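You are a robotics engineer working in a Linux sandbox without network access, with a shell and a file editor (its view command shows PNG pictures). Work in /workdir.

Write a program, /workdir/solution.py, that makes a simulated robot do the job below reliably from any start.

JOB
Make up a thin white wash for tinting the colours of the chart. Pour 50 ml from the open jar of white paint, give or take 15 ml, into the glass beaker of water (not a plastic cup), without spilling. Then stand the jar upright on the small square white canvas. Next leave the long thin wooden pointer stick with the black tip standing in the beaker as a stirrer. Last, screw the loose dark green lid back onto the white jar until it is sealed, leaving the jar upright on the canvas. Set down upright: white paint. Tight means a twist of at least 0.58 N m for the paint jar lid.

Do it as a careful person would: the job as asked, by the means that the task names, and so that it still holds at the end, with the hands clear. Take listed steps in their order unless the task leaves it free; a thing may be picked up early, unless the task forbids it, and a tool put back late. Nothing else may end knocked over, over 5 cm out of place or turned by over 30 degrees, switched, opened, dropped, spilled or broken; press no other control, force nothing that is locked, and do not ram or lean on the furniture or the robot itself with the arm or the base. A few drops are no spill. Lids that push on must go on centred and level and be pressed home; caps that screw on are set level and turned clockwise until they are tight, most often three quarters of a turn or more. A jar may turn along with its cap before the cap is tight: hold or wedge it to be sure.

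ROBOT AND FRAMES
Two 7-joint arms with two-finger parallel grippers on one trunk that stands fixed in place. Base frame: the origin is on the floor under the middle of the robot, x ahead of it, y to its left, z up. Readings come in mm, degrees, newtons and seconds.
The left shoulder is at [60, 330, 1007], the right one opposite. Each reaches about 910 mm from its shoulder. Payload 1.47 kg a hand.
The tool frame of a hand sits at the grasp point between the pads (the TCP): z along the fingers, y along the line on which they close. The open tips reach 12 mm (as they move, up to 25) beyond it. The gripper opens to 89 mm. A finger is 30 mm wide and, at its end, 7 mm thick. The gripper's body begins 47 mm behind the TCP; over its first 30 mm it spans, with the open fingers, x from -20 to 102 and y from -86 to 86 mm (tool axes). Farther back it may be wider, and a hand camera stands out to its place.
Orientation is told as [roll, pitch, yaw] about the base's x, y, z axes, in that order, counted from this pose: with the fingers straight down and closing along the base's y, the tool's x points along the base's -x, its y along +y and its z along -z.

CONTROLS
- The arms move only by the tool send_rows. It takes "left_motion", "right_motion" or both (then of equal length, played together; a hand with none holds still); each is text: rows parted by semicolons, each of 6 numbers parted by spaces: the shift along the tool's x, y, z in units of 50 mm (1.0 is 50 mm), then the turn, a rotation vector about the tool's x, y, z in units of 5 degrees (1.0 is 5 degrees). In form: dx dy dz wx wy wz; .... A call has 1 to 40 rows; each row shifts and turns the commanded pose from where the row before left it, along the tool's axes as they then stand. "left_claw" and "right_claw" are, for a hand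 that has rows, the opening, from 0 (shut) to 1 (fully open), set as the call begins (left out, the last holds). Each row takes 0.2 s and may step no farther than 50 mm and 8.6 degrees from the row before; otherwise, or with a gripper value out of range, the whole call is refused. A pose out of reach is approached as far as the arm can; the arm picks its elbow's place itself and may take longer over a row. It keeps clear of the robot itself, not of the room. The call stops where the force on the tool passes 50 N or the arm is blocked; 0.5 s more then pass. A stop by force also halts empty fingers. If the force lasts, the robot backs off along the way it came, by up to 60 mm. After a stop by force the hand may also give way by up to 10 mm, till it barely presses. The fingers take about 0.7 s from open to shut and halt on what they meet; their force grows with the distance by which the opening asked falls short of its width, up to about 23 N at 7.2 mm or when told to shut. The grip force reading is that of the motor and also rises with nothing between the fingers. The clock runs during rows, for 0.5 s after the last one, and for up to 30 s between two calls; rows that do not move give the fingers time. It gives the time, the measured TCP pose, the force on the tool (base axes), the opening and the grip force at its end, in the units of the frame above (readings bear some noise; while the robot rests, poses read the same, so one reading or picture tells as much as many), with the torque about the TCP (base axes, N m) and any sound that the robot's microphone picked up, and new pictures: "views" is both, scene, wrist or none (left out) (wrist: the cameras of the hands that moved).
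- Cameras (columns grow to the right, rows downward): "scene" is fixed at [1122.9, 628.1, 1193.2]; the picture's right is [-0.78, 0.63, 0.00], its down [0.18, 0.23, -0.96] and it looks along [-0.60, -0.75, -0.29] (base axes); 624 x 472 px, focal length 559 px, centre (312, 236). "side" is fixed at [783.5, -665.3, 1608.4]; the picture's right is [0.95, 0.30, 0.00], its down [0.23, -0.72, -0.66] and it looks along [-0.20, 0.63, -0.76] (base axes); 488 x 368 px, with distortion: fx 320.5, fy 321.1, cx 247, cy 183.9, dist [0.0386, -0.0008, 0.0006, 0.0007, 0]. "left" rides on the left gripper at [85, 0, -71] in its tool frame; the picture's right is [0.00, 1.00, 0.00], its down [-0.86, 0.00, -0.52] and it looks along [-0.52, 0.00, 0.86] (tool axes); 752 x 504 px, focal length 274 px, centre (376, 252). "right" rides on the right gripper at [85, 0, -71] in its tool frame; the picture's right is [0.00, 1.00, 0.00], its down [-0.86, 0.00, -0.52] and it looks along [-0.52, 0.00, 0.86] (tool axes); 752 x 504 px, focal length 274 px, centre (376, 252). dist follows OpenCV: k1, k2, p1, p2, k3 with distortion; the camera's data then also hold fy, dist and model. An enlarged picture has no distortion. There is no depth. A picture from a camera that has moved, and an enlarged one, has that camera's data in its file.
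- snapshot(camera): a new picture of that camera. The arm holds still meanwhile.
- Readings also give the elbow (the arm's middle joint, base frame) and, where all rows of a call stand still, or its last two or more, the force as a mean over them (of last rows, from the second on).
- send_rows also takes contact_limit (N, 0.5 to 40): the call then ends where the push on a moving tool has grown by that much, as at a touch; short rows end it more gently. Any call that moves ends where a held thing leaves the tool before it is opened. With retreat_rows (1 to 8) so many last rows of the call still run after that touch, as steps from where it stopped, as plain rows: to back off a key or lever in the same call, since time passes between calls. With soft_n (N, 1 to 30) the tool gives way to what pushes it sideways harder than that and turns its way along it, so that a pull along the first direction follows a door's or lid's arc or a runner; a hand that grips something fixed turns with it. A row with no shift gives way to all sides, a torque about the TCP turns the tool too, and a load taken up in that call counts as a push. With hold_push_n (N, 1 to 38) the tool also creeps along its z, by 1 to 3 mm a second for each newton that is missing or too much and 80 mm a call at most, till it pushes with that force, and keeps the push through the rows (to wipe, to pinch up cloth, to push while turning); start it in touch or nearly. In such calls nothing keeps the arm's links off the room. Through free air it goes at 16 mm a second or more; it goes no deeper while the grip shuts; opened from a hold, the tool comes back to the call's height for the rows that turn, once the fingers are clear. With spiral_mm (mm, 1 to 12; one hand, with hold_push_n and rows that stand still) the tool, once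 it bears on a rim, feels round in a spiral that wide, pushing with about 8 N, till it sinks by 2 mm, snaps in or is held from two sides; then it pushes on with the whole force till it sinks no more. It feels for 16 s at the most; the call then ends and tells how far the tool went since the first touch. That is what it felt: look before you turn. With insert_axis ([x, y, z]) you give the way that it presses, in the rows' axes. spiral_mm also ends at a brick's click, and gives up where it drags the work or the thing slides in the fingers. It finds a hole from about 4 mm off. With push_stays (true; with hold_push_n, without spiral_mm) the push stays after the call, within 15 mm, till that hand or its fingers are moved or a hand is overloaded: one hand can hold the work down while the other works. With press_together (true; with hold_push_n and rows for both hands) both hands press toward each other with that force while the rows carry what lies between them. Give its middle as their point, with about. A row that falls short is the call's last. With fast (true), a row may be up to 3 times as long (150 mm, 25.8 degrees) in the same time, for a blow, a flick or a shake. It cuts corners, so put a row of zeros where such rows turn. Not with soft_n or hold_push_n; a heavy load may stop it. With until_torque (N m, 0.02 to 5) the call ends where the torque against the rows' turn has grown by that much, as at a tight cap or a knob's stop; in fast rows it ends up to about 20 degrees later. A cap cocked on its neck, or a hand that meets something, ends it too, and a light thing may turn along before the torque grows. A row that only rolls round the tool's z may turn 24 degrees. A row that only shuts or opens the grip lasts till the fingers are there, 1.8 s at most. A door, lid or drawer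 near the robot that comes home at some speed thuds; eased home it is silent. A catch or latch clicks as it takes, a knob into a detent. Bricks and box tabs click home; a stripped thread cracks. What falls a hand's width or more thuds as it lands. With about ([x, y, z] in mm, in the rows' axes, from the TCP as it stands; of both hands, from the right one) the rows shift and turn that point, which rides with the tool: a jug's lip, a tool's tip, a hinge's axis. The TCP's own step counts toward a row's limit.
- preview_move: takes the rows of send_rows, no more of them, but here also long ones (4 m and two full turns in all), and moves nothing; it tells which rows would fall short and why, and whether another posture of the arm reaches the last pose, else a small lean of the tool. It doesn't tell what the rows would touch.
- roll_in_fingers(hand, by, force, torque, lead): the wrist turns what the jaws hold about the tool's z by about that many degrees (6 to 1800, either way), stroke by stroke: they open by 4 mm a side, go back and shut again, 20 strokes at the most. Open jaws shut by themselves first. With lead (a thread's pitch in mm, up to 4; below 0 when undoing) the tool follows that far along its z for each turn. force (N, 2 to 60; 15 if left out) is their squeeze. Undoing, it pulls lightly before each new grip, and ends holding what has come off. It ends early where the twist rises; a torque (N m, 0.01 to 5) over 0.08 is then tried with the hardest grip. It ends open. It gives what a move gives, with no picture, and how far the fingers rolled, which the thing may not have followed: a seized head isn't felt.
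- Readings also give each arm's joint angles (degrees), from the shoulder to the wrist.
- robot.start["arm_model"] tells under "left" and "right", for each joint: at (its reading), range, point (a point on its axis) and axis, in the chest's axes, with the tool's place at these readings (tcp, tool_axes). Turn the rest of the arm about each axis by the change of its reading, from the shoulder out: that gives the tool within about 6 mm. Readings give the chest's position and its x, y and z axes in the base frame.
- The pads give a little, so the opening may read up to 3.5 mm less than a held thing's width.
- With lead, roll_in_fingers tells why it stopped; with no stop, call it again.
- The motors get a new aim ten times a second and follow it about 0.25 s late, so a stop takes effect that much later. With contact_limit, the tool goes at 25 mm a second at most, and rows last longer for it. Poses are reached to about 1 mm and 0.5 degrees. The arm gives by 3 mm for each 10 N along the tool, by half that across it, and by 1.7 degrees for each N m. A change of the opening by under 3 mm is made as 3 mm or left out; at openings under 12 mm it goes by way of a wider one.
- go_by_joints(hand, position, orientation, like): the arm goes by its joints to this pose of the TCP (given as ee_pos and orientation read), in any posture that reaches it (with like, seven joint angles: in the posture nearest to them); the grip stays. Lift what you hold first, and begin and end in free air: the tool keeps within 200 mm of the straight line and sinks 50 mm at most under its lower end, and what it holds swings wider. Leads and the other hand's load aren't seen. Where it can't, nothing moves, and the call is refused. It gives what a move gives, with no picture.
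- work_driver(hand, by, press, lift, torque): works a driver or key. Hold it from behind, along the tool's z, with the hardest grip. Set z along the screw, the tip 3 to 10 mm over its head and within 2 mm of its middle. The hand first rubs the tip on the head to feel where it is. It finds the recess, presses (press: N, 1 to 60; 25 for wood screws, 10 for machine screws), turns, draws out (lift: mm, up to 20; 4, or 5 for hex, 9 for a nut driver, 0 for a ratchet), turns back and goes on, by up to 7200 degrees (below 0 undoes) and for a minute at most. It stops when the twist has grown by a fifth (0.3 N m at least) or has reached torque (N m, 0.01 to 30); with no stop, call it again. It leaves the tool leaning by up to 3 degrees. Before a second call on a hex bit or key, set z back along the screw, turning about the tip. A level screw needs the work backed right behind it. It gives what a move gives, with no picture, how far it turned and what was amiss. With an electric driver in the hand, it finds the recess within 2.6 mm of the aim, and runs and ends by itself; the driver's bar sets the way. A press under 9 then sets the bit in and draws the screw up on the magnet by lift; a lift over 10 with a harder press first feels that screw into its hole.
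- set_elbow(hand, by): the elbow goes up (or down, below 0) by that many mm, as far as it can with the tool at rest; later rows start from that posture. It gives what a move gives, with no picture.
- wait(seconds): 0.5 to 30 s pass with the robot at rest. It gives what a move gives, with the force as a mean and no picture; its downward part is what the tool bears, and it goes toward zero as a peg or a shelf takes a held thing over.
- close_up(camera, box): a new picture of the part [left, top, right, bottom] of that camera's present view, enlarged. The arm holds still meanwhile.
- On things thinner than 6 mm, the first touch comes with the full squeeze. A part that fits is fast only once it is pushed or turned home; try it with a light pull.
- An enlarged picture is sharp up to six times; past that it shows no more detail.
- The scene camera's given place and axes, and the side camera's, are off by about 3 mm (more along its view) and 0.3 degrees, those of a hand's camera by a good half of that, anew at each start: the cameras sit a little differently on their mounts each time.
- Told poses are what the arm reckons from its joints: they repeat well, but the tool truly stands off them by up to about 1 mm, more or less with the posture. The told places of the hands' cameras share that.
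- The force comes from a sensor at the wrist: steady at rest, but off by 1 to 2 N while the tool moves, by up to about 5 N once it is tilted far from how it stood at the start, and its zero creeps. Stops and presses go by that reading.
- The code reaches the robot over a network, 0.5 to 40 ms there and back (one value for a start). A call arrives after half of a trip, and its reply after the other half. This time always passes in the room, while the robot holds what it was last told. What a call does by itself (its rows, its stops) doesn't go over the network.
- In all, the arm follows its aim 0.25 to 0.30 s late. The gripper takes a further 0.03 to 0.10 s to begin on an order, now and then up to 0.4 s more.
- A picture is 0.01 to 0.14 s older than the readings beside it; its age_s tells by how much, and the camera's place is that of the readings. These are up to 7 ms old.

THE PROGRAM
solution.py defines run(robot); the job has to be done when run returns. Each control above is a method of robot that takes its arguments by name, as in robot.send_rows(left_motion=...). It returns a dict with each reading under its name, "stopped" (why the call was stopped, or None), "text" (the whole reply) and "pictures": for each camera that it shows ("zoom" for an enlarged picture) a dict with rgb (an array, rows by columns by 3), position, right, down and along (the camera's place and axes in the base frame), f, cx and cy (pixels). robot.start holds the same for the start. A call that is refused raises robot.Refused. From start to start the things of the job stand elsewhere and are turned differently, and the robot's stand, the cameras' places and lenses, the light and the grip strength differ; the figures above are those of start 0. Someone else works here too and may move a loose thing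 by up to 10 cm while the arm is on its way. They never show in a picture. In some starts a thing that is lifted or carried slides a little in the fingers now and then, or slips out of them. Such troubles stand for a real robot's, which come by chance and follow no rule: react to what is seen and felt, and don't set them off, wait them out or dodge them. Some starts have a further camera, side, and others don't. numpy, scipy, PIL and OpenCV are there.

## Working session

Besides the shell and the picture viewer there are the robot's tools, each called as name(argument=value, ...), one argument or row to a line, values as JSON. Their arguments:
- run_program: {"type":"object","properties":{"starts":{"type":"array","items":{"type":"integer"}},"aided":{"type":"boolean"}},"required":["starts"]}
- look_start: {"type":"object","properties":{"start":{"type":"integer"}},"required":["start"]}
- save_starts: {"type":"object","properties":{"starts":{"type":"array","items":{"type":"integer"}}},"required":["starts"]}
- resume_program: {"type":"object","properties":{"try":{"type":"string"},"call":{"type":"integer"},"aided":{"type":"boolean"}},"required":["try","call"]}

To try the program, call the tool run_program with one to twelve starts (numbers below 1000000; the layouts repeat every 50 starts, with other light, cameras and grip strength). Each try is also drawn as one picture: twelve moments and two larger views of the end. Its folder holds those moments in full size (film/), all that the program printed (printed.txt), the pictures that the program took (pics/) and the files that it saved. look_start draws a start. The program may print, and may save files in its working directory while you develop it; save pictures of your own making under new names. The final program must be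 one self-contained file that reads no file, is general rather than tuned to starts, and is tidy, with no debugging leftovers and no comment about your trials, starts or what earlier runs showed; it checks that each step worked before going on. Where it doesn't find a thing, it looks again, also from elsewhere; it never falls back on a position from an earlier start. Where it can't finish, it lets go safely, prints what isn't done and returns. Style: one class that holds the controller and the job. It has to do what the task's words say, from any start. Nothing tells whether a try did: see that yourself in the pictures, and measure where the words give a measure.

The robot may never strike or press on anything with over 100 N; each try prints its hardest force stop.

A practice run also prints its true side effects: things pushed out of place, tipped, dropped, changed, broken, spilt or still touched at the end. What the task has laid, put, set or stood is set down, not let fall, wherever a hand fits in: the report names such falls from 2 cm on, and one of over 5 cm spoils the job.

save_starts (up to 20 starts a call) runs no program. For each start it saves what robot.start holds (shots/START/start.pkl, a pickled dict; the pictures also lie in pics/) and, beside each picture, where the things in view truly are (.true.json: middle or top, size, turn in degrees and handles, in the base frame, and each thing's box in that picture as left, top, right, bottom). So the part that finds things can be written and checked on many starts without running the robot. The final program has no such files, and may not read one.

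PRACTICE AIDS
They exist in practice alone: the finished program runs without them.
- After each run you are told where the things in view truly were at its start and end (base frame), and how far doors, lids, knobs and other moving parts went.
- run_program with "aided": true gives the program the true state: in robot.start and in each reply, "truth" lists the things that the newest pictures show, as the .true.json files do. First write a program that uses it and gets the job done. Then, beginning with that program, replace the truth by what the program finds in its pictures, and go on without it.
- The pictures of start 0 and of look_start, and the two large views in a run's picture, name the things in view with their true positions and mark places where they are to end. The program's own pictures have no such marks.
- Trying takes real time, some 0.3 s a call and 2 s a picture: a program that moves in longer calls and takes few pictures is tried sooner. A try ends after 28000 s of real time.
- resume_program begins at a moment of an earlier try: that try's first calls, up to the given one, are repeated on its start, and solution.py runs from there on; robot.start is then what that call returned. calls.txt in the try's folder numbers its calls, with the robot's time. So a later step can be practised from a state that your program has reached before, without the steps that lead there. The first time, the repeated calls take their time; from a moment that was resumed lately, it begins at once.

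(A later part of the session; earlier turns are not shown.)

run_program(
  starts=[0,3,4,5,7,8,9,10,13,14,16,17],
  aided=true,
)

```text
start 0: the program ran to its end; ended at 224 s after 176 calls; force stops 0; side effects: none; picture: runs/005_start0/film.png
truly, at the start (base frame, mm): white paint jar middle [720.0, -50.0, 824.0], turned -90.0 degrees; brush water pot middle [811.0, 234.0, 809.0], turned 114.0 degrees; mini canvas middle [720.0, -344.0, 768.0], turned 82.0 degrees; pointer stick middle [656.0, 94.0, 765.0], turned 8.0 degrees; masking tape strip middle [536.0, 25.0, 761.0], turned -90.0 degrees; masking tape strip middle [561.0, 25.0, 761.0], turned -90.0 degrees; paint jar lid middle [590.0, -150.0, 771.0], turned -90.0 degrees; masking tape strip middle [586.0, 25.0, 761.0], turned -90.0 degrees
truly, at the end (base frame, mm): white paint jar middle [695.0, -316.0, 839.0], turned -147.0 degrees; brush water pot middle [811.0, 234.0, 809.0], turned 114.0 degrees; mini canvas middle [720.0, -344.0, 768.0], turned 82.0 degrees; pointer stick middle [853.0, 231.0, 880.0], turned 174.0 degrees; paint jar lid middle [695.0, -316.0, 896.0], turned -177.0 degrees; eraser middle [615.0, -370.0, 766.0], turned -102.0 degrees; pencil middle [570.0, -380.0, 764.0], turned -84.0 degrees; stir stick middle [874.0, -435.0, 837.0], turned -171.0 degrees; stir stick middle [853.0, -478.0, 833.0], turned -64.0 degrees; mixing cup middle [860.0, -170.0, 791.0], turned -90.0 degrees; stir stick middle [907.0, -452.0, 834.0], turned 117.0 degrees; long tape strip middle [703.0, -19.0, 761.0], turned -90.0 degrees; stick holder cup middle [880.0, -465.0, 798.0], turned -90.0 degrees; stir stick middle [885.0, -496.0, 837.0], turned 9.0 degrees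; masking tape strip middle [611.0, 25.0, 761.0], turned -90.0 degrees; masking tape strip middle [586.0, 25.0, 761.0], turned -90.0 degrees
truly, parts that move: ochre tube lid turns from 0 (shut) to 150 (open) degrees: -0 at the start, -0 to -0 on the way, -0 at the end; lemon tube lid turns from 0 (shut) to 150 (open) degrees: -0 at the start, -0 to -0 on the way, -0 at the end; magenta tube lid turns from 0 (shut) to 150 (open) degrees: 0 at the start, 0 to 0 on the way, 0 at the end; paint scale tare button slides from 0 (shut) to 2 (open) mm: -0 at the start, -0 to -0 on the way, -0 at the end

start 3: the program ran to its end; ended at 194 s after 143 calls; force stops 0; side effects: none; picture: runs/005_start3/film.png
truly, at the start (base frame, mm): white paint jar middle [620.0, -50.0, 824.0], turned -90.0 degrees; brush water pot middle [678.0, 354.0, 809.0], turned 62.0 degrees; mini canvas middle [573.0, -256.0, 768.0], turned 82.0 degrees; pointer stick middle [556.0, 95.0, 765.0], turned 8.0 degrees; masking tape strip middle [436.0, 25.0, 761.0], turned -90.0 degrees; masking tape strip middle [461.0, 25.0, 761.0], turned -90.0 degrees; taped chart of green mixes middle [534.0, 191.0, 761.0], turned -90.0 degrees; paint jar lid middle [490.0, -150.0, 771.0], turned -90.0 degrees; masking tape strip middle [486.0, 25.0, 761.0], turned -90.0 degrees; masking tape strip middle [511.0, 25.0, 761.0], turned -90.0 degrees; masking tape strip middle [536.0, 25.0, 761.0], turned -90.0 degrees; masking tape strip middle [562.0, 25.0, 761.0], turned -90.0 degrees; long tape strip middle [604.0, 80.0, 761.0], turned -90.0 degrees; masking tape strip middle [587.0, 25.0, 761.0], turned -90.0 degrees; long tape strip middle [604.0, 31.0, 761.0], turned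 -90.0 degrees
truly, at the end (base frame, mm): white paint jar middle [571.0, -257.0, 839.0], turned -147.0 degrees; brush water pot middle [678.0, 354.0, 809.0], turned 62.0 degrees; mini canvas middle [573.0, -256.0, 768.0], turned 82.0 degrees; pointer stick middle [722.0, 357.0, 880.0], turned -179.0 degrees; paint jar lid middle [571.0, -257.0, 896.0], turned -178.0 degrees; eraser middle [515.0, -370.0, 766.0], turned -102.0 degrees; pencil middle [470.0, -380.0, 764.0], turned -84.0 degrees; long tape strip middle [603.0, -19.0, 761.0], turned -90.0 degrees; masking tape strip middle [486.0, 25.0, 761.0], turned -90.0 degrees; masking tape strip middle [461.0, 25.0, 761.0], turned -90.0 degrees; masking tape strip middle [511.0, 25.0, 761.0], turned -90.0 degrees; masking tape strip middle [436.0, 25.0, 761.0], turned -90.0 degrees; masking tape strip middle [536.0, 25.0, 761.0], turned -90.0 degrees; masking tape strip middle [562.0, 25.0, 761.0], turned -90.0 degrees; mixing cup middle [760.0, -170.0, 791.0], turned -90.0 degrees; masking tape strip middle [587.0, 25.0, 761.0], turned -90.0 degrees
truly, parts that move: lemon tube lid turns from 0 (shut) to 150 (open) degrees: -0 at the start, -0 to -0 on the way, -0 at the end; ochre tube lid turns from 0 (shut) to 150 (open) degrees: -0 at the start, -0 to -0 on the way, -0 at the end; magenta tube lid turns from 0 (shut) to 150 (open) degrees: 0 at the start, 0 to 0 on the way, 0 at the end; paint scale tare button slides from 0 (shut) to 2 (open) mm: -0 at the start, -0 to -0 on the way, -0 at the end

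start 4: the program ran to its end; ended at 216 s after 169 calls; force stops 0; side effects: none; picture: runs/005_start4/film.png
truly, at the start (base frame, mm): white paint jar middle [670.0, -50.0, 824.0], turned -90.0 degrees; brush water pot middle [767.0, 319.0, 809.0], turned -105.0 degrees; mini canvas middle [724.0, -272.0, 768.0], turned -90.0 degrees; pointer stick middle [606.0, 94.0, 765.0], turned 8.0 degrees; masking tape strip middle [486.0, 25.0, 761.0], turned -90.0 degrees; masking tape strip middle [511.0, 25.0, 761.0], turned -90.0 degrees; paint jar lid middle [540.0, -150.0, 771.0], turned -90.0 degrees; masking tape strip middle [536.0, 25.0, 761.0], turned -90.0 degrees; taped chart of green mixes middle [584.0, 191.0, 761.0], turned -90.0 degrees; masking tape strip middle [561.0, 25.0, 761.0], turned -90.0 degrees; masking tape strip middle [586.0, 25.0, 761.0], turned -90.0 degrees; masking tape strip middle [612.0, 25.0, 761.0], turned -90.0 degrees; pencil middle [520.0, -380.0, 764.0], turned -84.0 degrees; long tape strip middle [654.0, 80.0, 761.0], turned -90.0 degrees; masking tape strip middle [637.0, 25.0, 761.0], turned -90.0 degrees
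truly, at the end (base frame, mm): white paint jar middle [714.0, -265.0, 839.0], turned -169.0 degrees; brush water pot middle [766.0, 319.0, 809.0], turned -105.0 degrees; mini canvas middle [724.0, -272.0, 768.0], turned -91.0 degrees; pointer stick middle [809.0, 310.0, 881.0], turned 176.0 degrees; paint jar lid middle [714.0, -265.0, 897.0], turned -178.0 degrees; eraser middle [565.0, -370.0, 766.0], turned -102.0 degrees; mixing cup middle [810.0, -170.0, 791.0], turned -90.0 degrees; pencil middle [520.0, -380.0, 764.0], turned -84.0 degrees; long tape strip middle [653.0, -19.0, 761.0], turned -90.0 degrees; stir stick middle [824.0, -435.0, 837.0], turned -171.0 degrees; stir stick middle [803.0, -478.0, 833.0], turned -64.0 degrees; paint scale tare button middle [904.0, -315.0, 779.0], slid to -0.0 (shut 0.0, open 2.0); stir stick middle [857.0, -452.0, 834.0], turned 117.0 degrees; masking tape strip middle [612.0, 25.0, 761.0], turned -90.0 degrees; masking tape strip middle [637.0, 25.0, 761.0], turned -90.0 degrees; masking tape strip middle [586.0, 25.0, 761.0], turned -90.0 degrees
truly, parts that move: lemon tube lid turns from 0 (shut) to 150 (open) degrees: -0 at the start, -0 to -0 on the way, -0 at the end; ochre tube lid turns from 0 (shut) to 150 (open) degrees: -0 at the start, -0 to -0 on the way, -0 at the end; magenta tube lid turns from 0 (shut) to 150 (open) degrees: 0 at the start, 0 to 0 on the way, 0 at the end; paint scale tare button slides from 0 (shut) to 2 (open) mm: -0 at the start, -0 to -0 on the way, -0 at the end

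start 5: the program ran to its end; ended at 183 s after 141 calls; force stops 0; side effects: none; picture: runs/005_start5/film.png
truly, at the start (base frame, mm): white paint jar middle [670.0, -50.0, 824.0], turned -90.0 degrees; brush water pot middle [788.0, 240.0, 809.0], turned -92.0 degrees; mini canvas middle [684.0, -240.0, 768.0], turned -39.0 degrees; pointer stick middle [606.0, 94.0, 765.0], turned 8.0 degrees; paint jar lid middle [540.0, -150.0, 771.0], turned -90.0 degrees; masking tape strip middle [486.0, 25.0, 761.0], turned -90.0 degrees; masking tape strip middle [511.0, 25.0, 761.0], turned -90.0 degrees; masking tape strip middle [536.0, 25.0, 761.0], turned -90.0 degrees; masking tape strip middle [561.0, 25.0, 761.0], turned -90.0 degrees
truly, at the end (base frame, mm): white paint jar middle [684.0, -236.0, 839.0], turned -163.0 degrees; brush water pot middle [788.0, 240.0, 809.0], turned -92.0 degrees; mini canvas middle [684.0, -240.0, 768.0], turned -39.0 degrees; pointer stick middle [606.0, 96.0, 765.0], turned 8.0 degrees; paint jar lid middle [684.0, -236.0, 897.0], turned -178.0 degrees; long tape strip middle [653.0, -19.0, 761.0], turned -90.0 degrees; eraser middle [565.0, -370.0, 766.0], turned -102.0 degrees; mixing cup middle [810.0, -170.0, 791.0], turned -90.0 degrees; pencil middle [520.0, -380.0, 764.0], turned -84.0 degrees; masking tape strip middle [586.0, 25.0, 761.0], turned -90.0 degrees; masking tape strip middle [612.0, 25.0, 761.0], turned -90.0 degrees; masking tape strip middle [561.0, 25.0, 761.0], turned -90.0 degrees; masking tape strip middle [536.0, 25.0, 761.0], turned -90.0 degrees; masking tape strip middle [637.0, 25.0, 761.0], turned -90.0 degrees; masking tape strip middle [511.0, 25.0, 761.0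], turned -90.0 degrees; masking tape strip middle [662.0, 25.0, 761.0], turned -90.0 degrees
truly, parts that move: ochre tube lid turns from 0 (shut) to 150 (open) degrees: -0 at the start, -0 to -0 on the way, -0 at the end; lemon tube lid turns from 0 (shut) to 150 (open) degrees: -0 at the start, -0 to -0 on the way, -0 at the end; magenta tube lid turns from 0 (shut) to 150 (open) degrees: 0 at the start, 0 to 0 on the way, 0 at the end; paint scale tare button slides from 0 (shut) to 2 (open) mm: -0 at the start, -0 to -0 on the way, -0 at the end

start 7: the program ran to its end; ended at 186 s after 145 calls; force stops 0; side effects: none; picture: runs/005_start7/film.png
truly, at the start (base frame, mm): white paint jar middle [720.0, 0.0, 824.0], turned -90.0 degrees; brush water pot middle [840.0, 279.0, 809.0], turned -170.0 degrees; mini canvas middle [716.0, -226.0, 768.0], turned 97.0 degrees; pointer stick middle [656.0, 144.0, 765.0], turned 8.0 degrees; paint jar lid middle [590.0, -100.0, 771.0], turned -90.0 degrees; masking tape strip middle [536.0, 75.0, 761.0], turned -90.0 degrees; masking tape strip middle [561.0, 75.0, 761.0], turned -90.0 degrees; masking tape strip middle [586.0, 75.0, 761.0], turned -90.0 degrees; masking tape strip middle [611.0, 75.0, 761.0], turned -90.0 degrees
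truly, at the end (base frame, mm): white paint jar middle [717.0, -228.0, 839.0], turned -140.0 degrees; brush water pot middle [840.0, 279.0, 809.0], turned -170.0 degrees; mini canvas middle [716.0, -226.0, 768.0], turned 97.0 degrees; pointer stick middle [884.0, 287.0, 879.0], turned -168.0 degrees; paint jar lid middle [717.0, -228.0, 896.0], turned -178.0 degrees; eraser middle [615.0, -320.0, 766.0], turned -102.0 degrees; pencil middle [570.0, -330.0, 764.0], turned -84.0 degrees; mixing cup middle [860.0, -120.0, 791.0], turned -90.0 degrees; stir stick middle [874.0, -385.0, 837.0], turned -171.0 degrees; long tape strip middle [703.0, 31.0, 761.0], turned -90.0 degrees; stir stick middle [853.0, -428.0, 833.0], turned -64.0 degrees; masking tape strip middle [611.0, 75.0, 761.0], turned -90.0 degrees; masking tape strip middle [636.0, 75.0, 761.0], turned -90.0 degrees; masking tape strip middle [586.0, 75.0, 761.0], turned -90.0 degrees; masking tape strip middle [662.0, 75.0, 761.0], turned -90.0 degrees; masking tape strip middle [561.0, 75.0, 761.0], turned -90.0 degrees
truly, parts that move: ochre tube lid turns from 0 (shut) to 150 (open) degrees: -0 at the start, -0 to -0 on the way, -0 at the end; lemon tube lid turns from 0 (shut) to 150 (open) degrees: -0 at the start, -0 to -0 on the way, -0 at the end; magenta tube lid turns from 0 (shut) to 150 (open) degrees: 0 at the start, 0 to 0 on the way, 0 at the end; paint scale tare button slides from 0 (shut) to 2 (open) mm: -0 at the start, -0 to -0 on the way, -0 at the end

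start 8: the program ran to its end; ended at 192 s after 147 calls; force stops 0; side effects: none; picture: runs/005_start8/film.png
truly, at the start (base frame, mm): white paint jar middle [620.0, 0.0, 824.0], turned -90.0 degrees; brush water pot middle [682.0, 362.0, 809.0], turned -147.0 degrees; mini canvas middle [620.0, -252.0, 768.0], turned 15.0 degrees; pointer stick middle [556.0, 145.0, 765.0], turned 8.0 degrees; paint jar lid middle [490.0, -100.0, 771.0], turned -90.0 degrees; masking tape strip middle [436.0, 75.0, 761.0], turned -90.0 degrees; masking tape strip middle [461.0, 75.0, 761.0], turned -90.0 degrees; masking tape strip middle [486.0, 75.0, 761.0], turned -90.0 degrees; masking tape strip middle [511.0, 75.0, 761.0], turned -90.0 degrees; masking tape strip middle [536.0, 75.0, 761.0], turned -90.0 degrees; masking tape strip middle [562.0, 75.0, 761.0], turned -90.0 degrees
truly, at the end (base frame, mm): white paint jar middle [619.0, -254.0, 839.0], turned -172.0 degrees; brush water pot middle [682.0, 362.0, 809.0], turned -147.0 degrees; mini canvas middle [620.0, -252.0, 768.0], turned 14.0 degrees; pointer stick middle [723.0, 364.0, 880.0], turned -176.0 degrees; paint jar lid middle [619.0, -254.0, 897.0], turned 179.0 degrees; eraser middle [515.0, -320.0, 766.0], turned -102.0 degrees; pencil middle [470.0, -330.0, 764.0], turned -84.0 degrees; stir stick middle [774.0, -385.0, 837.0], turned -171.0 degrees; stir stick middle [753.0, -428.0, 833.0], turned -64.0 degrees; mixing cup middle [760.0, -120.0, 791.0], turned -90.0 degrees; long tape strip middle [603.0, 31.0, 761.0], turned -90.0 degrees; stir stick middle [807.0, -402.0, 834.0], turned 117.0 degrees; stick holder cup middle [780.0, -415.0, 798.0], turned -90.0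 degrees; stir stick middle [785.0, -446.0, 837.0], turned 9.0 degrees; paint scale tare button middle [854.0, -265.0, 779.0], slid to -0.0 (shut 0.0, open 2.0); masking tape strip middle [536.0, 75.0, 761.0], turned -90.0 degrees
truly, parts that move: lemon tube lid turns from 0 (shut) to 150 (open) degrees: -0 at the start, -0 to -0 on the way, -0 at the end; ochre tube lid turns from 0 (shut) to 150 (open) degrees: -0 at the start, -0 to -0 on the way, -0 at the end; magenta tube lid turns from 0 (shut) to 150 (open) degrees: 0 at the start, 0 to 0 on the way, 0 at the end; paint scale tare button slides from 0 (shut) to 2 (open) mm: -0 at the start, -0 to -0 on the way, -0 at the end

start 9: the program ran to its end; ended at 225 s after 170 calls; force stops 0; side effects: none; picture: runs/005_start9/film.png
truly, at the start (base frame, mm): white paint jar middle [670.0, -50.0, 824.0], turned -90.0 degrees; brush water pot middle [738.0, 325.0, 809.0], turned -171.0 degrees; mini canvas middle [718.0, -326.0, 768.0], turned 35.0 degrees; pointer stick middle [606.0, 94.0, 765.0], turned 8.0 degrees; masking tape strip middle [486.0, 25.0, 761.0], turned -90.0 degrees; masking tape strip middle [511.0, 25.0, 761.0], turned -90.0 degrees; masking tape strip middle [536.0, 25.0, 761.0], turned -90.0 degrees; paint jar lid middle [540.0, -150.0, 771.0], turned -90.0 degrees; masking tape strip middle [561.0, 25.0, 761.0], turned -90.0 degrees; taped chart of green mixes middle [584.0, 191.0, 761.0], turned -90.0 degrees; masking tape strip middle [586.0, 25.0, 761.0], turned -90.0 degrees
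truly, at the end (base frame, mm): white paint jar middle [700.0, -309.0, 839.0], turned -167.0 degrees; brush water pot middle [738.0, 325.0, 809.0], turned -171.0 degrees; mini canvas middle [718.0, -326.0, 768.0], turned 35.0 degrees; pointer stick middle [782.0, 332.0, 879.0], turned -169.0 degrees; paint jar lid middle [700.0, -309.0, 897.0], turned -178.0 degrees; eraser middle [565.0, -370.0, 766.0], turned -102.0 degrees; pencil middle [520.0, -380.0, 764.0], turned -84.0 degrees; stir stick middle [824.0, -435.0, 837.0], turned -171.0 degrees; stir stick middle [803.0, -478.0, 833.0], turned -64.0 degrees; mixing cup middle [810.0, -170.0, 791.0], turned -90.0 degrees; stir stick middle [857.0, -452.0, 834.0], turned 117.0 degrees; stick holder cup middle [830.0, -465.0, 798.0], turned -90.0 degrees; stir stick middle [835.0, -496.0, 837.0], turned 9.0 degrees; long tape strip middle [653.0, -19.0, 762.0], turned -90.0 degrees; paint scale tare button middle [904.0, -315.0, 779.0], slid to -0.0 (shut 0.0, open 2.0); masking tape strip middle [612.0, 25.0, 761.0], turned -90.0 degrees
truly, parts that move: lemon tube lid turns from 0 (shut) to 150 (open) degrees: -0 at the start, -0 to -0 on the way, -0 at the end; ochre tube lid turns from 0 (shut) to 150 (open) degrees: -0 at the start, -0 to -0 on the way, -0 at the end; magenta tube lid turns from 0 (shut) to 150 (open) degrees: 0 at the start, 0 to 0 on the way, 0 at the end; paint scale tare button slides from 0 (shut) to 2 (open) mm: -0 at the start, -0 to -0 on the way, -0 at the end

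start 10: the program ran to its end; ended at 189 s after 147 calls; force stops 0; side effects: none; picture: runs/005_start10/film.png
truly, at the start (base frame, mm): white paint jar middle [670.0, -50.0, 824.0], turned -90.0 degrees; brush water pot middle [758.0, 227.0, 809.0], turned 30.0 degrees; mini canvas middle [686.0, -205.0, 768.0], turned 12.0 degrees; pointer stick middle [606.0, 94.0, 765.0], turned 8.0 degrees; paint jar lid middle [540.0, -150.0, 771.0], turned -90.0 degrees
truly, at the end (base frame, mm): white paint jar middle [686.0, -204.0, 839.0], turned -162.0 degrees; brush water pot middle [757.0, 227.0, 809.0], turned 30.0 degrees; mini canvas middle [686.0, -205.0, 768.0], turned 12.0 degrees; pointer stick middle [803.0, 228.0, 881.0], turned -180.0 degrees; paint jar lid middle [686.0, -204.0, 897.0], turned -178.0 degrees; long tape strip middle [653.0, -19.0, 761.0], turned -90.0 degrees; mixing cup middle [810.0, -170.0, 791.0], turned -90.0 degrees; masking tape strip middle [586.0, 25.0, 761.0], turned -90.0 degrees; masking tape strip middle [612.0, 25.0, 761.0], turned -90.0 degrees; masking tape strip middle [561.0, 25.0, 761.0], turned -90.0 degrees; masking tape strip middle [637.0, 25.0, 761.0], turned -90.0 degrees; masking tape strip middle [536.0, 25.0, 761.0], turned -90.0 degrees; masking tape strip middle [662.0, 25.0, 761.0], turned -90.0 degrees; masking tape strip middle [511.0, 25.0, 761.0], turned -90.0 degrees; long tape strip middle [654.0, 31.0, 761.0], turned -90.0 degrees; masking tape strip middle [486.0, 25.0, 761.0], turned -90.0 degrees
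truly, parts that move: ochre tube lid turns from 0 (shut) to 150 (open) degrees: -0 at the start, -0 to -0 on the way, -0 at the end; lemon tube lid turns from 0 (shut) to 150 (open) degrees: -0 at the start, -0 to -0 on the way, -0 at the end; magenta tube lid turns from 0 (shut) to 150 (open) degrees: 0 at the start, 0 to 0 on the way, 0 at the end; paint scale tare button slides from 0 (shut) to 2 (open) mm: -0 at the start, -0 to -0 on the way, -0 at the end

start 13: the program ran to its end; ended at 219 s after 168 calls; force stops 0; side effects: none; picture: runs/005_start13/film.png
truly, at the start (base frame, mm): white paint jar middle [670.0, -100.0, 824.0], turned -90.0 degrees; brush water pot middle [772.0, 138.0, 809.0], turned -146.0 degrees; mini canvas middle [741.0, -391.0, 768.0], turned -87.0 degrees; pointer stick middle [606.0, 44.0, 765.0], turned 8.0 degrees; masking tape strip middle [486.0, -25.0, 761.0], turned -90.0 degrees; masking tape strip middle [511.0, -25.0, 761.0], turned -90.0 degrees; masking tape strip middle [536.0, -25.0, 761.0], turned -90.0 degrees; taped chart of green mixes middle [584.0, 141.0, 761.0], turned -90.0 degrees; masking tape strip middle [561.0, -25.0, 761.0], turned -90.0 degrees
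truly, at the end (base frame, mm): white paint jar middle [675.0, -308.0, 830.0], turned -173.0 degrees; brush water pot middle [772.0, 138.0, 809.0], turned -146.0 degrees; mini canvas middle [741.0, -391.0, 768.0], turned -87.0 degrees; pointer stick middle [810.0, 118.0, 880.0], turned 154.0 degrees; paint jar lid middle [672.0, -290.0, 885.0], turned -176.0 degrees; eraser middle [565.0, -420.0, 766.0], turned -102.0 degrees; pencil middle [520.0, -430.0, 764.0], turned -84.0 degrees; mixing cup middle [810.0, -220.0, 791.0], turned -90.0 degrees; long tape strip middle [653.0, -69.0, 762.0], turned -90.0 degrees; stir stick middle [824.0, -485.0, 837.0], turned -171.0 degrees; stir stick middle [803.0, -528.0, 833.0], turned -64.0 degrees; masking tape strip middle [586.0, -25.0, 761.0], turned -90.0 degrees; masking tape strip middle [612.0, -25.0, 761.0], turned -90.0 degrees; masking tape strip middle [561.0, -25.0, 761.0], turned -90.0 degrees; masking tape strip middle [637.0, -25.0, 761.0], turned -90.0 degrees; stir stick middle [857.0, -502.0, 834.0], turned 117.0 degrees
truly, parts that move: ochre tube lid turns from 0 (shut) to 150 (open) degrees: -0 at the start, -0 to -0 on the way, -0 at the end; magenta tube lid turns from 0 (shut) to 150 (open) degrees: 0 at the start, 0 to 0 on the way, 0 at the end; lemon tube lid turns from 0 (shut) to 150 (open) degrees: -0 at the start, -0 to -0 on the way, -0 at the end; paint scale tare button slides from 0 (shut) to 2 (open) mm: -0 at the start, -0 to -0 on the way, -0 at the end

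start 14: the program ran to its end; ended at 220 s after 171 calls; force stops 0; side effects: none; picture: runs/005_start14/film.png
truly, at the start (base frame, mm): white paint jar middle [670.0, 0.0, 824.0], turned -90.0 degrees; brush water pot middle [780.0, 278.0, 809.0], turned -152.0 degrees; mini canvas middle [715.0, -286.0, 768.0], turned 148.0 degrees; pointer stick middle [606.0, 144.0, 765.0], turned 8.0 degrees; paint jar lid middle [540.0, -100.0, 771.0], turned -90.0 degrees; masking tape strip middle [486.0, 75.0, 761.0], turned -90.0 degrees; masking tape strip middle [511.0, 75.0, 761.0], turned -90.0 degrees; taped chart of green mixes middle [584.0, 241.0, 761.0], turned -90.0 degrees; pencil middle [520.0, -330.0, 764.0], turned -84.0 degrees; masking tape strip middle [536.0, 75.0, 761.0], turned -90.0 degrees; masking tape strip middle [561.0, 75.0, 761.0], turned -90.0 degrees; eraser middle [565.0, -320.0, 766.0], turned -102.0 degrees; masking tape strip middle [586.0, 75.0, 761.0], turned -90.0 degrees; masking tape strip middle [612.0, 75.0, 761.0], turned -90.0 degrees
truly, at the end (base frame, mm): white paint jar middle [706.0, -278.0, 839.0], turned -119.0 degrees; brush water pot middle [780.0, 278.0, 809.0], turned -152.0 degrees; mini canvas middle [715.0, -286.0, 768.0], turned 148.0 degrees; pointer stick middle [602.0, 145.0, 765.0], turned 8.0 degrees; paint jar lid middle [706.0, -278.0, 896.0], turned -178.0 degrees; eraser middle [565.0, -320.0, 766.0], turned -102.0 degrees; pencil middle [520.0, -330.0, 764.0], turned -84.0 degrees; stir stick middle [824.0, -385.0, 837.0], turned -171.0 degrees; stir stick middle [803.0, -428.0, 833.0], turned -64.0 degrees; stir stick middle [857.0, -402.0, 834.0], turned 117.0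 degrees; mixing cup middle [810.0, -120.0, 791.0], turned -90.0 degrees; stir stick middle [835.0, -446.0, 837.0], turned 9.0 degrees; stick holder cup middle [830.0, -415.0, 798.0], turned -90.0 degrees; paint scale tare button middle [904.0, -265.0, 779.0], slid to -0.0 (shut 0.0, open 2.0); long tape strip middle [653.0, 31.0, 761.0], turned -90.0 degrees; masking tape strip middle [612.0, 75.0, 761.0], turned -90.0 degrees
truly, parts that move: ochre tube lid turns from 0 (shut) to 150 (open) degrees: -0 at the start, -0 to -0 on the way, -0 at the end; lemon tube lid turns from 0 (shut) to 150 (open) degrees: -0 at the start, -0 to -0 on the way, -0 at the end; magenta tube lid turns from 0 (shut) to 150 (open) degrees: 0 at the start, 0 to 0 on the way, 0 at the end; paint scale tare button slides from 0 (shut) to 2 (open) mm: -0 at the start, -0 to -0 on the way, -0 at the end

start 16: the program ran to its end; ended at 220 s after 168 calls; force stops 0; side effects: none; picture: runs/005_start16/film.png
truly, at the start (base frame, mm): white paint jar middle [720.0, -50.0, 824.0], turned -90.0 degrees; brush water pot middle [838.0, 371.0, 809.0], turned -136.0 degrees; mini canvas middle [736.0, -308.0, 768.0], turned -42.0 degrees; pointer stick middle [656.0, 94.0, 765.0], turned 8.0 degrees
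truly, at the end (base frame, mm): white paint jar middle [721.0, -289.0, 839.0], turned -169.0 degrees; brush water pot middle [838.0, 371.0, 809.0], turned -136.0 degrees; mini canvas middle [736.0, -308.0, 768.0], turned -42.0 degrees; pointer stick middle [879.0, 382.0, 880.0], turned -166.0 degrees; paint jar lid middle [721.0, -289.0, 897.0], turned -178.0 degrees; eraser middle [615.0, -370.0, 766.0], turned -102.0 degrees; pencil middle [570.0, -380.0, 764.0], turned -84.0 degrees; stir stick middle [874.0, -435.0, 837.0], turned -171.0 degrees; mixing cup middle [860.0, -170.0, 791.0], turned -90.0 degrees; long tape strip middle [703.0, -19.0, 761.0], turned -90.0 degrees; stir stick middle [853.0, -478.0, 833.0], turned -64.0 degrees; stir stick middle [907.0, -452.0, 834.0], turned 117.0 degrees; masking tape strip middle [636.0, 25.0, 761.0], turned -90.0 degrees; masking tape strip middle [611.0, 25.0, 761.0], turned -90.0 degrees; stick holder cup middle [880.0, -465.0, 798.0], turned -90.0 degrees; masking tape strip middle [662.0, 25.0, 761.0], turned -90.0 degrees
truly, parts that move: lemon tube lid turns from 0 (shut) to 150 (open) degrees: -0 at the start, -0 to -0 on the way, -0 at the end; ochre tube lid turns from 0 (shut) to 150 (open) degrees: -0 at the start, -0 to -0 on the way, -0 at the end; magenta tube lid turns from 0 (shut) to 150 (open) degrees: 0 at the start, 0 to 0 on the way, 0 at the end; paint scale tare button slides from 0 (shut) to 2 (open) mm: -0 at the start, -0 to -0 on the way, -0 at the end

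start 17: the program ran to its end; ended at 220 s after 170 calls; force stops 0; side effects: none; picture: runs/005_start17/film.png
truly, at the start (base frame, mm): white paint jar middle [720.0, -50.0, 824.0], turned -90.0 degrees; brush water pot middle [818.0, 349.0, 809.0], turned 16.0 degrees; mini canvas middle [737.0, -294.0, 768.0], turned 117.0 degrees; pointer stick middle [656.0, 94.0, 765.0], turned 8.0 degrees; masking tape strip middle [536.0, 25.0, 761.0], turned -90.0 degrees; masking tape strip middle [561.0, 25.0, 761.0], turned -90.0 degrees; masking tape strip middle [586.0, 25.0, 761.0], turned -90.0 degrees
truly, at the end (base frame, mm): white paint jar middle [726.0, -282.0, 839.0], turned -172.0 degrees; brush water pot middle [818.0, 349.0, 809.0], turned 16.0 degrees; mini canvas middle [737.0, -294.0, 768.0], turned 117.0 degrees; pointer stick middle [854.0, 323.0, 881.0], turned 140.0 degrees; paint jar lid middle [726.0, -282.0, 897.0], turned -178.0 degrees; eraser middle [615.0, -370.0, 766.0], turned -102.0 degrees; pencil middle [570.0, -380.0, 764.0], turned -84.0 degrees; mixing cup middle [860.0, -170.0, 791.0], turned -90.0 degrees; stir stick middle [874.0, -435.0, 837.0], turned -171.0 degrees; long tape strip middle [703.0, -19.0, 761.0], turned -90.0 degrees; stir stick middle [853.0, -478.0, 833.0], turned -64.0 degrees; stir stick middle [907.0, -452.0, 834.0], turned 117.0 degrees; masking tape strip middle [636.0, 25.0, 761.0], turned -90.0 degrees; masking tape strip middle [611.0, 25.0, 761.0], turned -90.0 degrees; masking tape strip middle [662.0, 25.0, 761.0], turned -90.0 degrees; masking tape strip middle [586.0, 25.0, 761.0], turned -90.0 degrees
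truly, parts that move: lemon tube lid turns from 0 (shut) to 150 (open) degrees: -0 at the start, -0 to -0 on the way, -0 at the end; ochre tube lid turns from 0 (shut) to 150 (open) degrees: -0 at the start, -0 to -0 on the way, -0 at the end; magenta tube lid turns from 0 (shut) to 150 (open) degrees: 0 at the start, 0 to 0 on the way, 0 at the end; paint scale tare button slides from 0 (shut) to 2 (open) mm: -0 at the start, -0 to -0 on the way, -0 at the end
```

```bash
cd /workdir; ls; ls dev runs; cat dev/geo.py
```

```text
dev
pics
runs
shots
solution.py
start0
v
dev:
e1.py
e2.py
e3.py
e4.py
g1.py
geo.py
k1.py
lib.py
lv1.py
lv2.py
m1.py
mk.sh
mont.py
truth.py
vis0.py

runs:
002_start3
003_start1
004_start13
004_start2
005_start0
005_start10
005_start13
005_start14
005_start16
005_start17
005_start3
005_start4
005_start5
005_start7
005_start8
005_start9
"""Makes a thin white wash: pours the paint, stands the jar on the canvas,
puts the stirrer in the beaker and screws the lid on.

Lengths are in mm, angles in degrees, places in the robot's base frame.
"""
import cv2
import numpy as np
from scipy import ndimage, optimize
from scipy.spatial.transform import Rotation

X, Y, Z = np.eye(3)
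FINGERS_DOWN = np.diag([-1.0, 1.0, -1.0])

TABLE = 760.5
JAR_HEIGHT, JAR_HALF_WIDTH, NECK_RADIUS, BORE_RADIUS = 126.5, 36.5, 30.4, 28.5
BEAKER_HEIGHT, RIM_RADIUS, WATER_RADIUS = 94.0, 34.5, 32.85
ML_PER_MM = np.pi * WATER_RADIUS ** 2 / 1000
CANVAS_HEIGHT, CANVAS_SIDE = 15.5, 100.0
LID_HEIGHT, LID_RADIUS = 21.0, 34.0
STICK_LENGTH, STICK_RADIUS = 268.0, 3.5


# ---------------------------------------------------------------- geometry

def turn(axis, angle):
    return Rotation.from_rotvec(np.radians(angle) * np.asarray(axis)).as_matrix()


def toward(heading):
    return turn(Z, heading) @ X


def heading_of(vector):
    return np.degrees(np.arctan2(vector[1], vector[0]))


def wrap(angle, period=360):
    return (angle + period / 2) % period - period / 2


def at_height(point, z):
    return np.array([point[0], point[1], z], float)


def apart(a, b):
    return float(np.hypot(a[0] - b[0], a[1] - b[1]))


def angle_between(axes_a, axes_b):
    return np.degrees(Rotation.from_matrix(axes_a.T @ axes_b).magnitude())


def facing(heading, dip):
    """Tool axes with the fingers along a heading, dipped below level, camera on top."""
    return turn(Z, heading) @ turn(Y, dip) @ np.array([Z, -Y, X]).T


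def arm_chain(start, hand):
    model = start["arm_model"][hand]
    chest, origin = np.array(start["chest axes"]).T, np.array(start["chest position"])
    return {"zero": np.array(model["at"]), "limits": np.array(model["range"]),
            "points": np.array(model["point"]) @ chest.T + origin,
            "axes": np.array(model["axis"]) @ chest.T,
            "tcp": chest @ model["tcp"] + origin,
            "tool": chest @ np.array(model["tool_axes"]).T}


def forward_kinematics(chain, joints):
    """The tool's place and axes, and the place and axis of every joint."""
    turns = Rotation.from_rotvec(chain["axes"] * np.radians(joints - chain["zero"])[:, None])
    rotation, shift, points, axes = np.eye(3), np.zeros(3), [], []
    for point, axis, step in zip(chain["points"], chain["axes"], turns.as_matrix()):
        points.append(rotation @ point + shift)
        axes.append(rotation @ axis)
        shift = shift + rotation @ (point - step @ point)
        rotation = rotation @ step
    return (rotation @ chain["tcp"] + shift, rotation @ chain["tool"],
            np.array(points), np.array(axes))


def inverse_kinematics(chain, place, axes):
    """Joint angles for a tool pose with the elbow up, or None if it is out of reach."""
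    arm_heading = heading_of(place - chain["points"][0])
    side = np.sign(chain["axes"][0][2])
    swing = side * wrap(arm_heading - heading_of(np.cross(Z, axes[:, 1])))
    if axes[2, 2] < -0.65:
        joints = np.array([side * arm_heading, 30, 0, 100, 0, 40, swing])
    else:
        joints = np.array([side * arm_heading, 40, 0, 110, swing, -45, 0])
    low, high = chain["limits"][:, 0] + 2, chain["limits"][:, 1] - 2
    low[3] = 26
    for step in range(90):
        tcp, tool, points, hinges = forward_kinematics(chain, joints)
        error = np.r_[(place - tcp) / 200, Rotation.from_matrix(axes @ tool.T).as_rotvec()]
        if step > 10 and np.linalg.norm(error) < 0.004:
            return joints
        jacobian = np.vstack([np.cross(hinges, tcp - points).T / 200, hinges.T])
        jacobian[:, 2] *= step > 45
        change = jacobian.T @ np.linalg.solve(jacobian @ jacobian.T + 0.002 * np.eye(6), error)
        change *= min(1, 0.25 / (np.abs(change).max() + 1e-9))
        joints = np.clip(joints + np.degrees(change), low, high)
    return None
```

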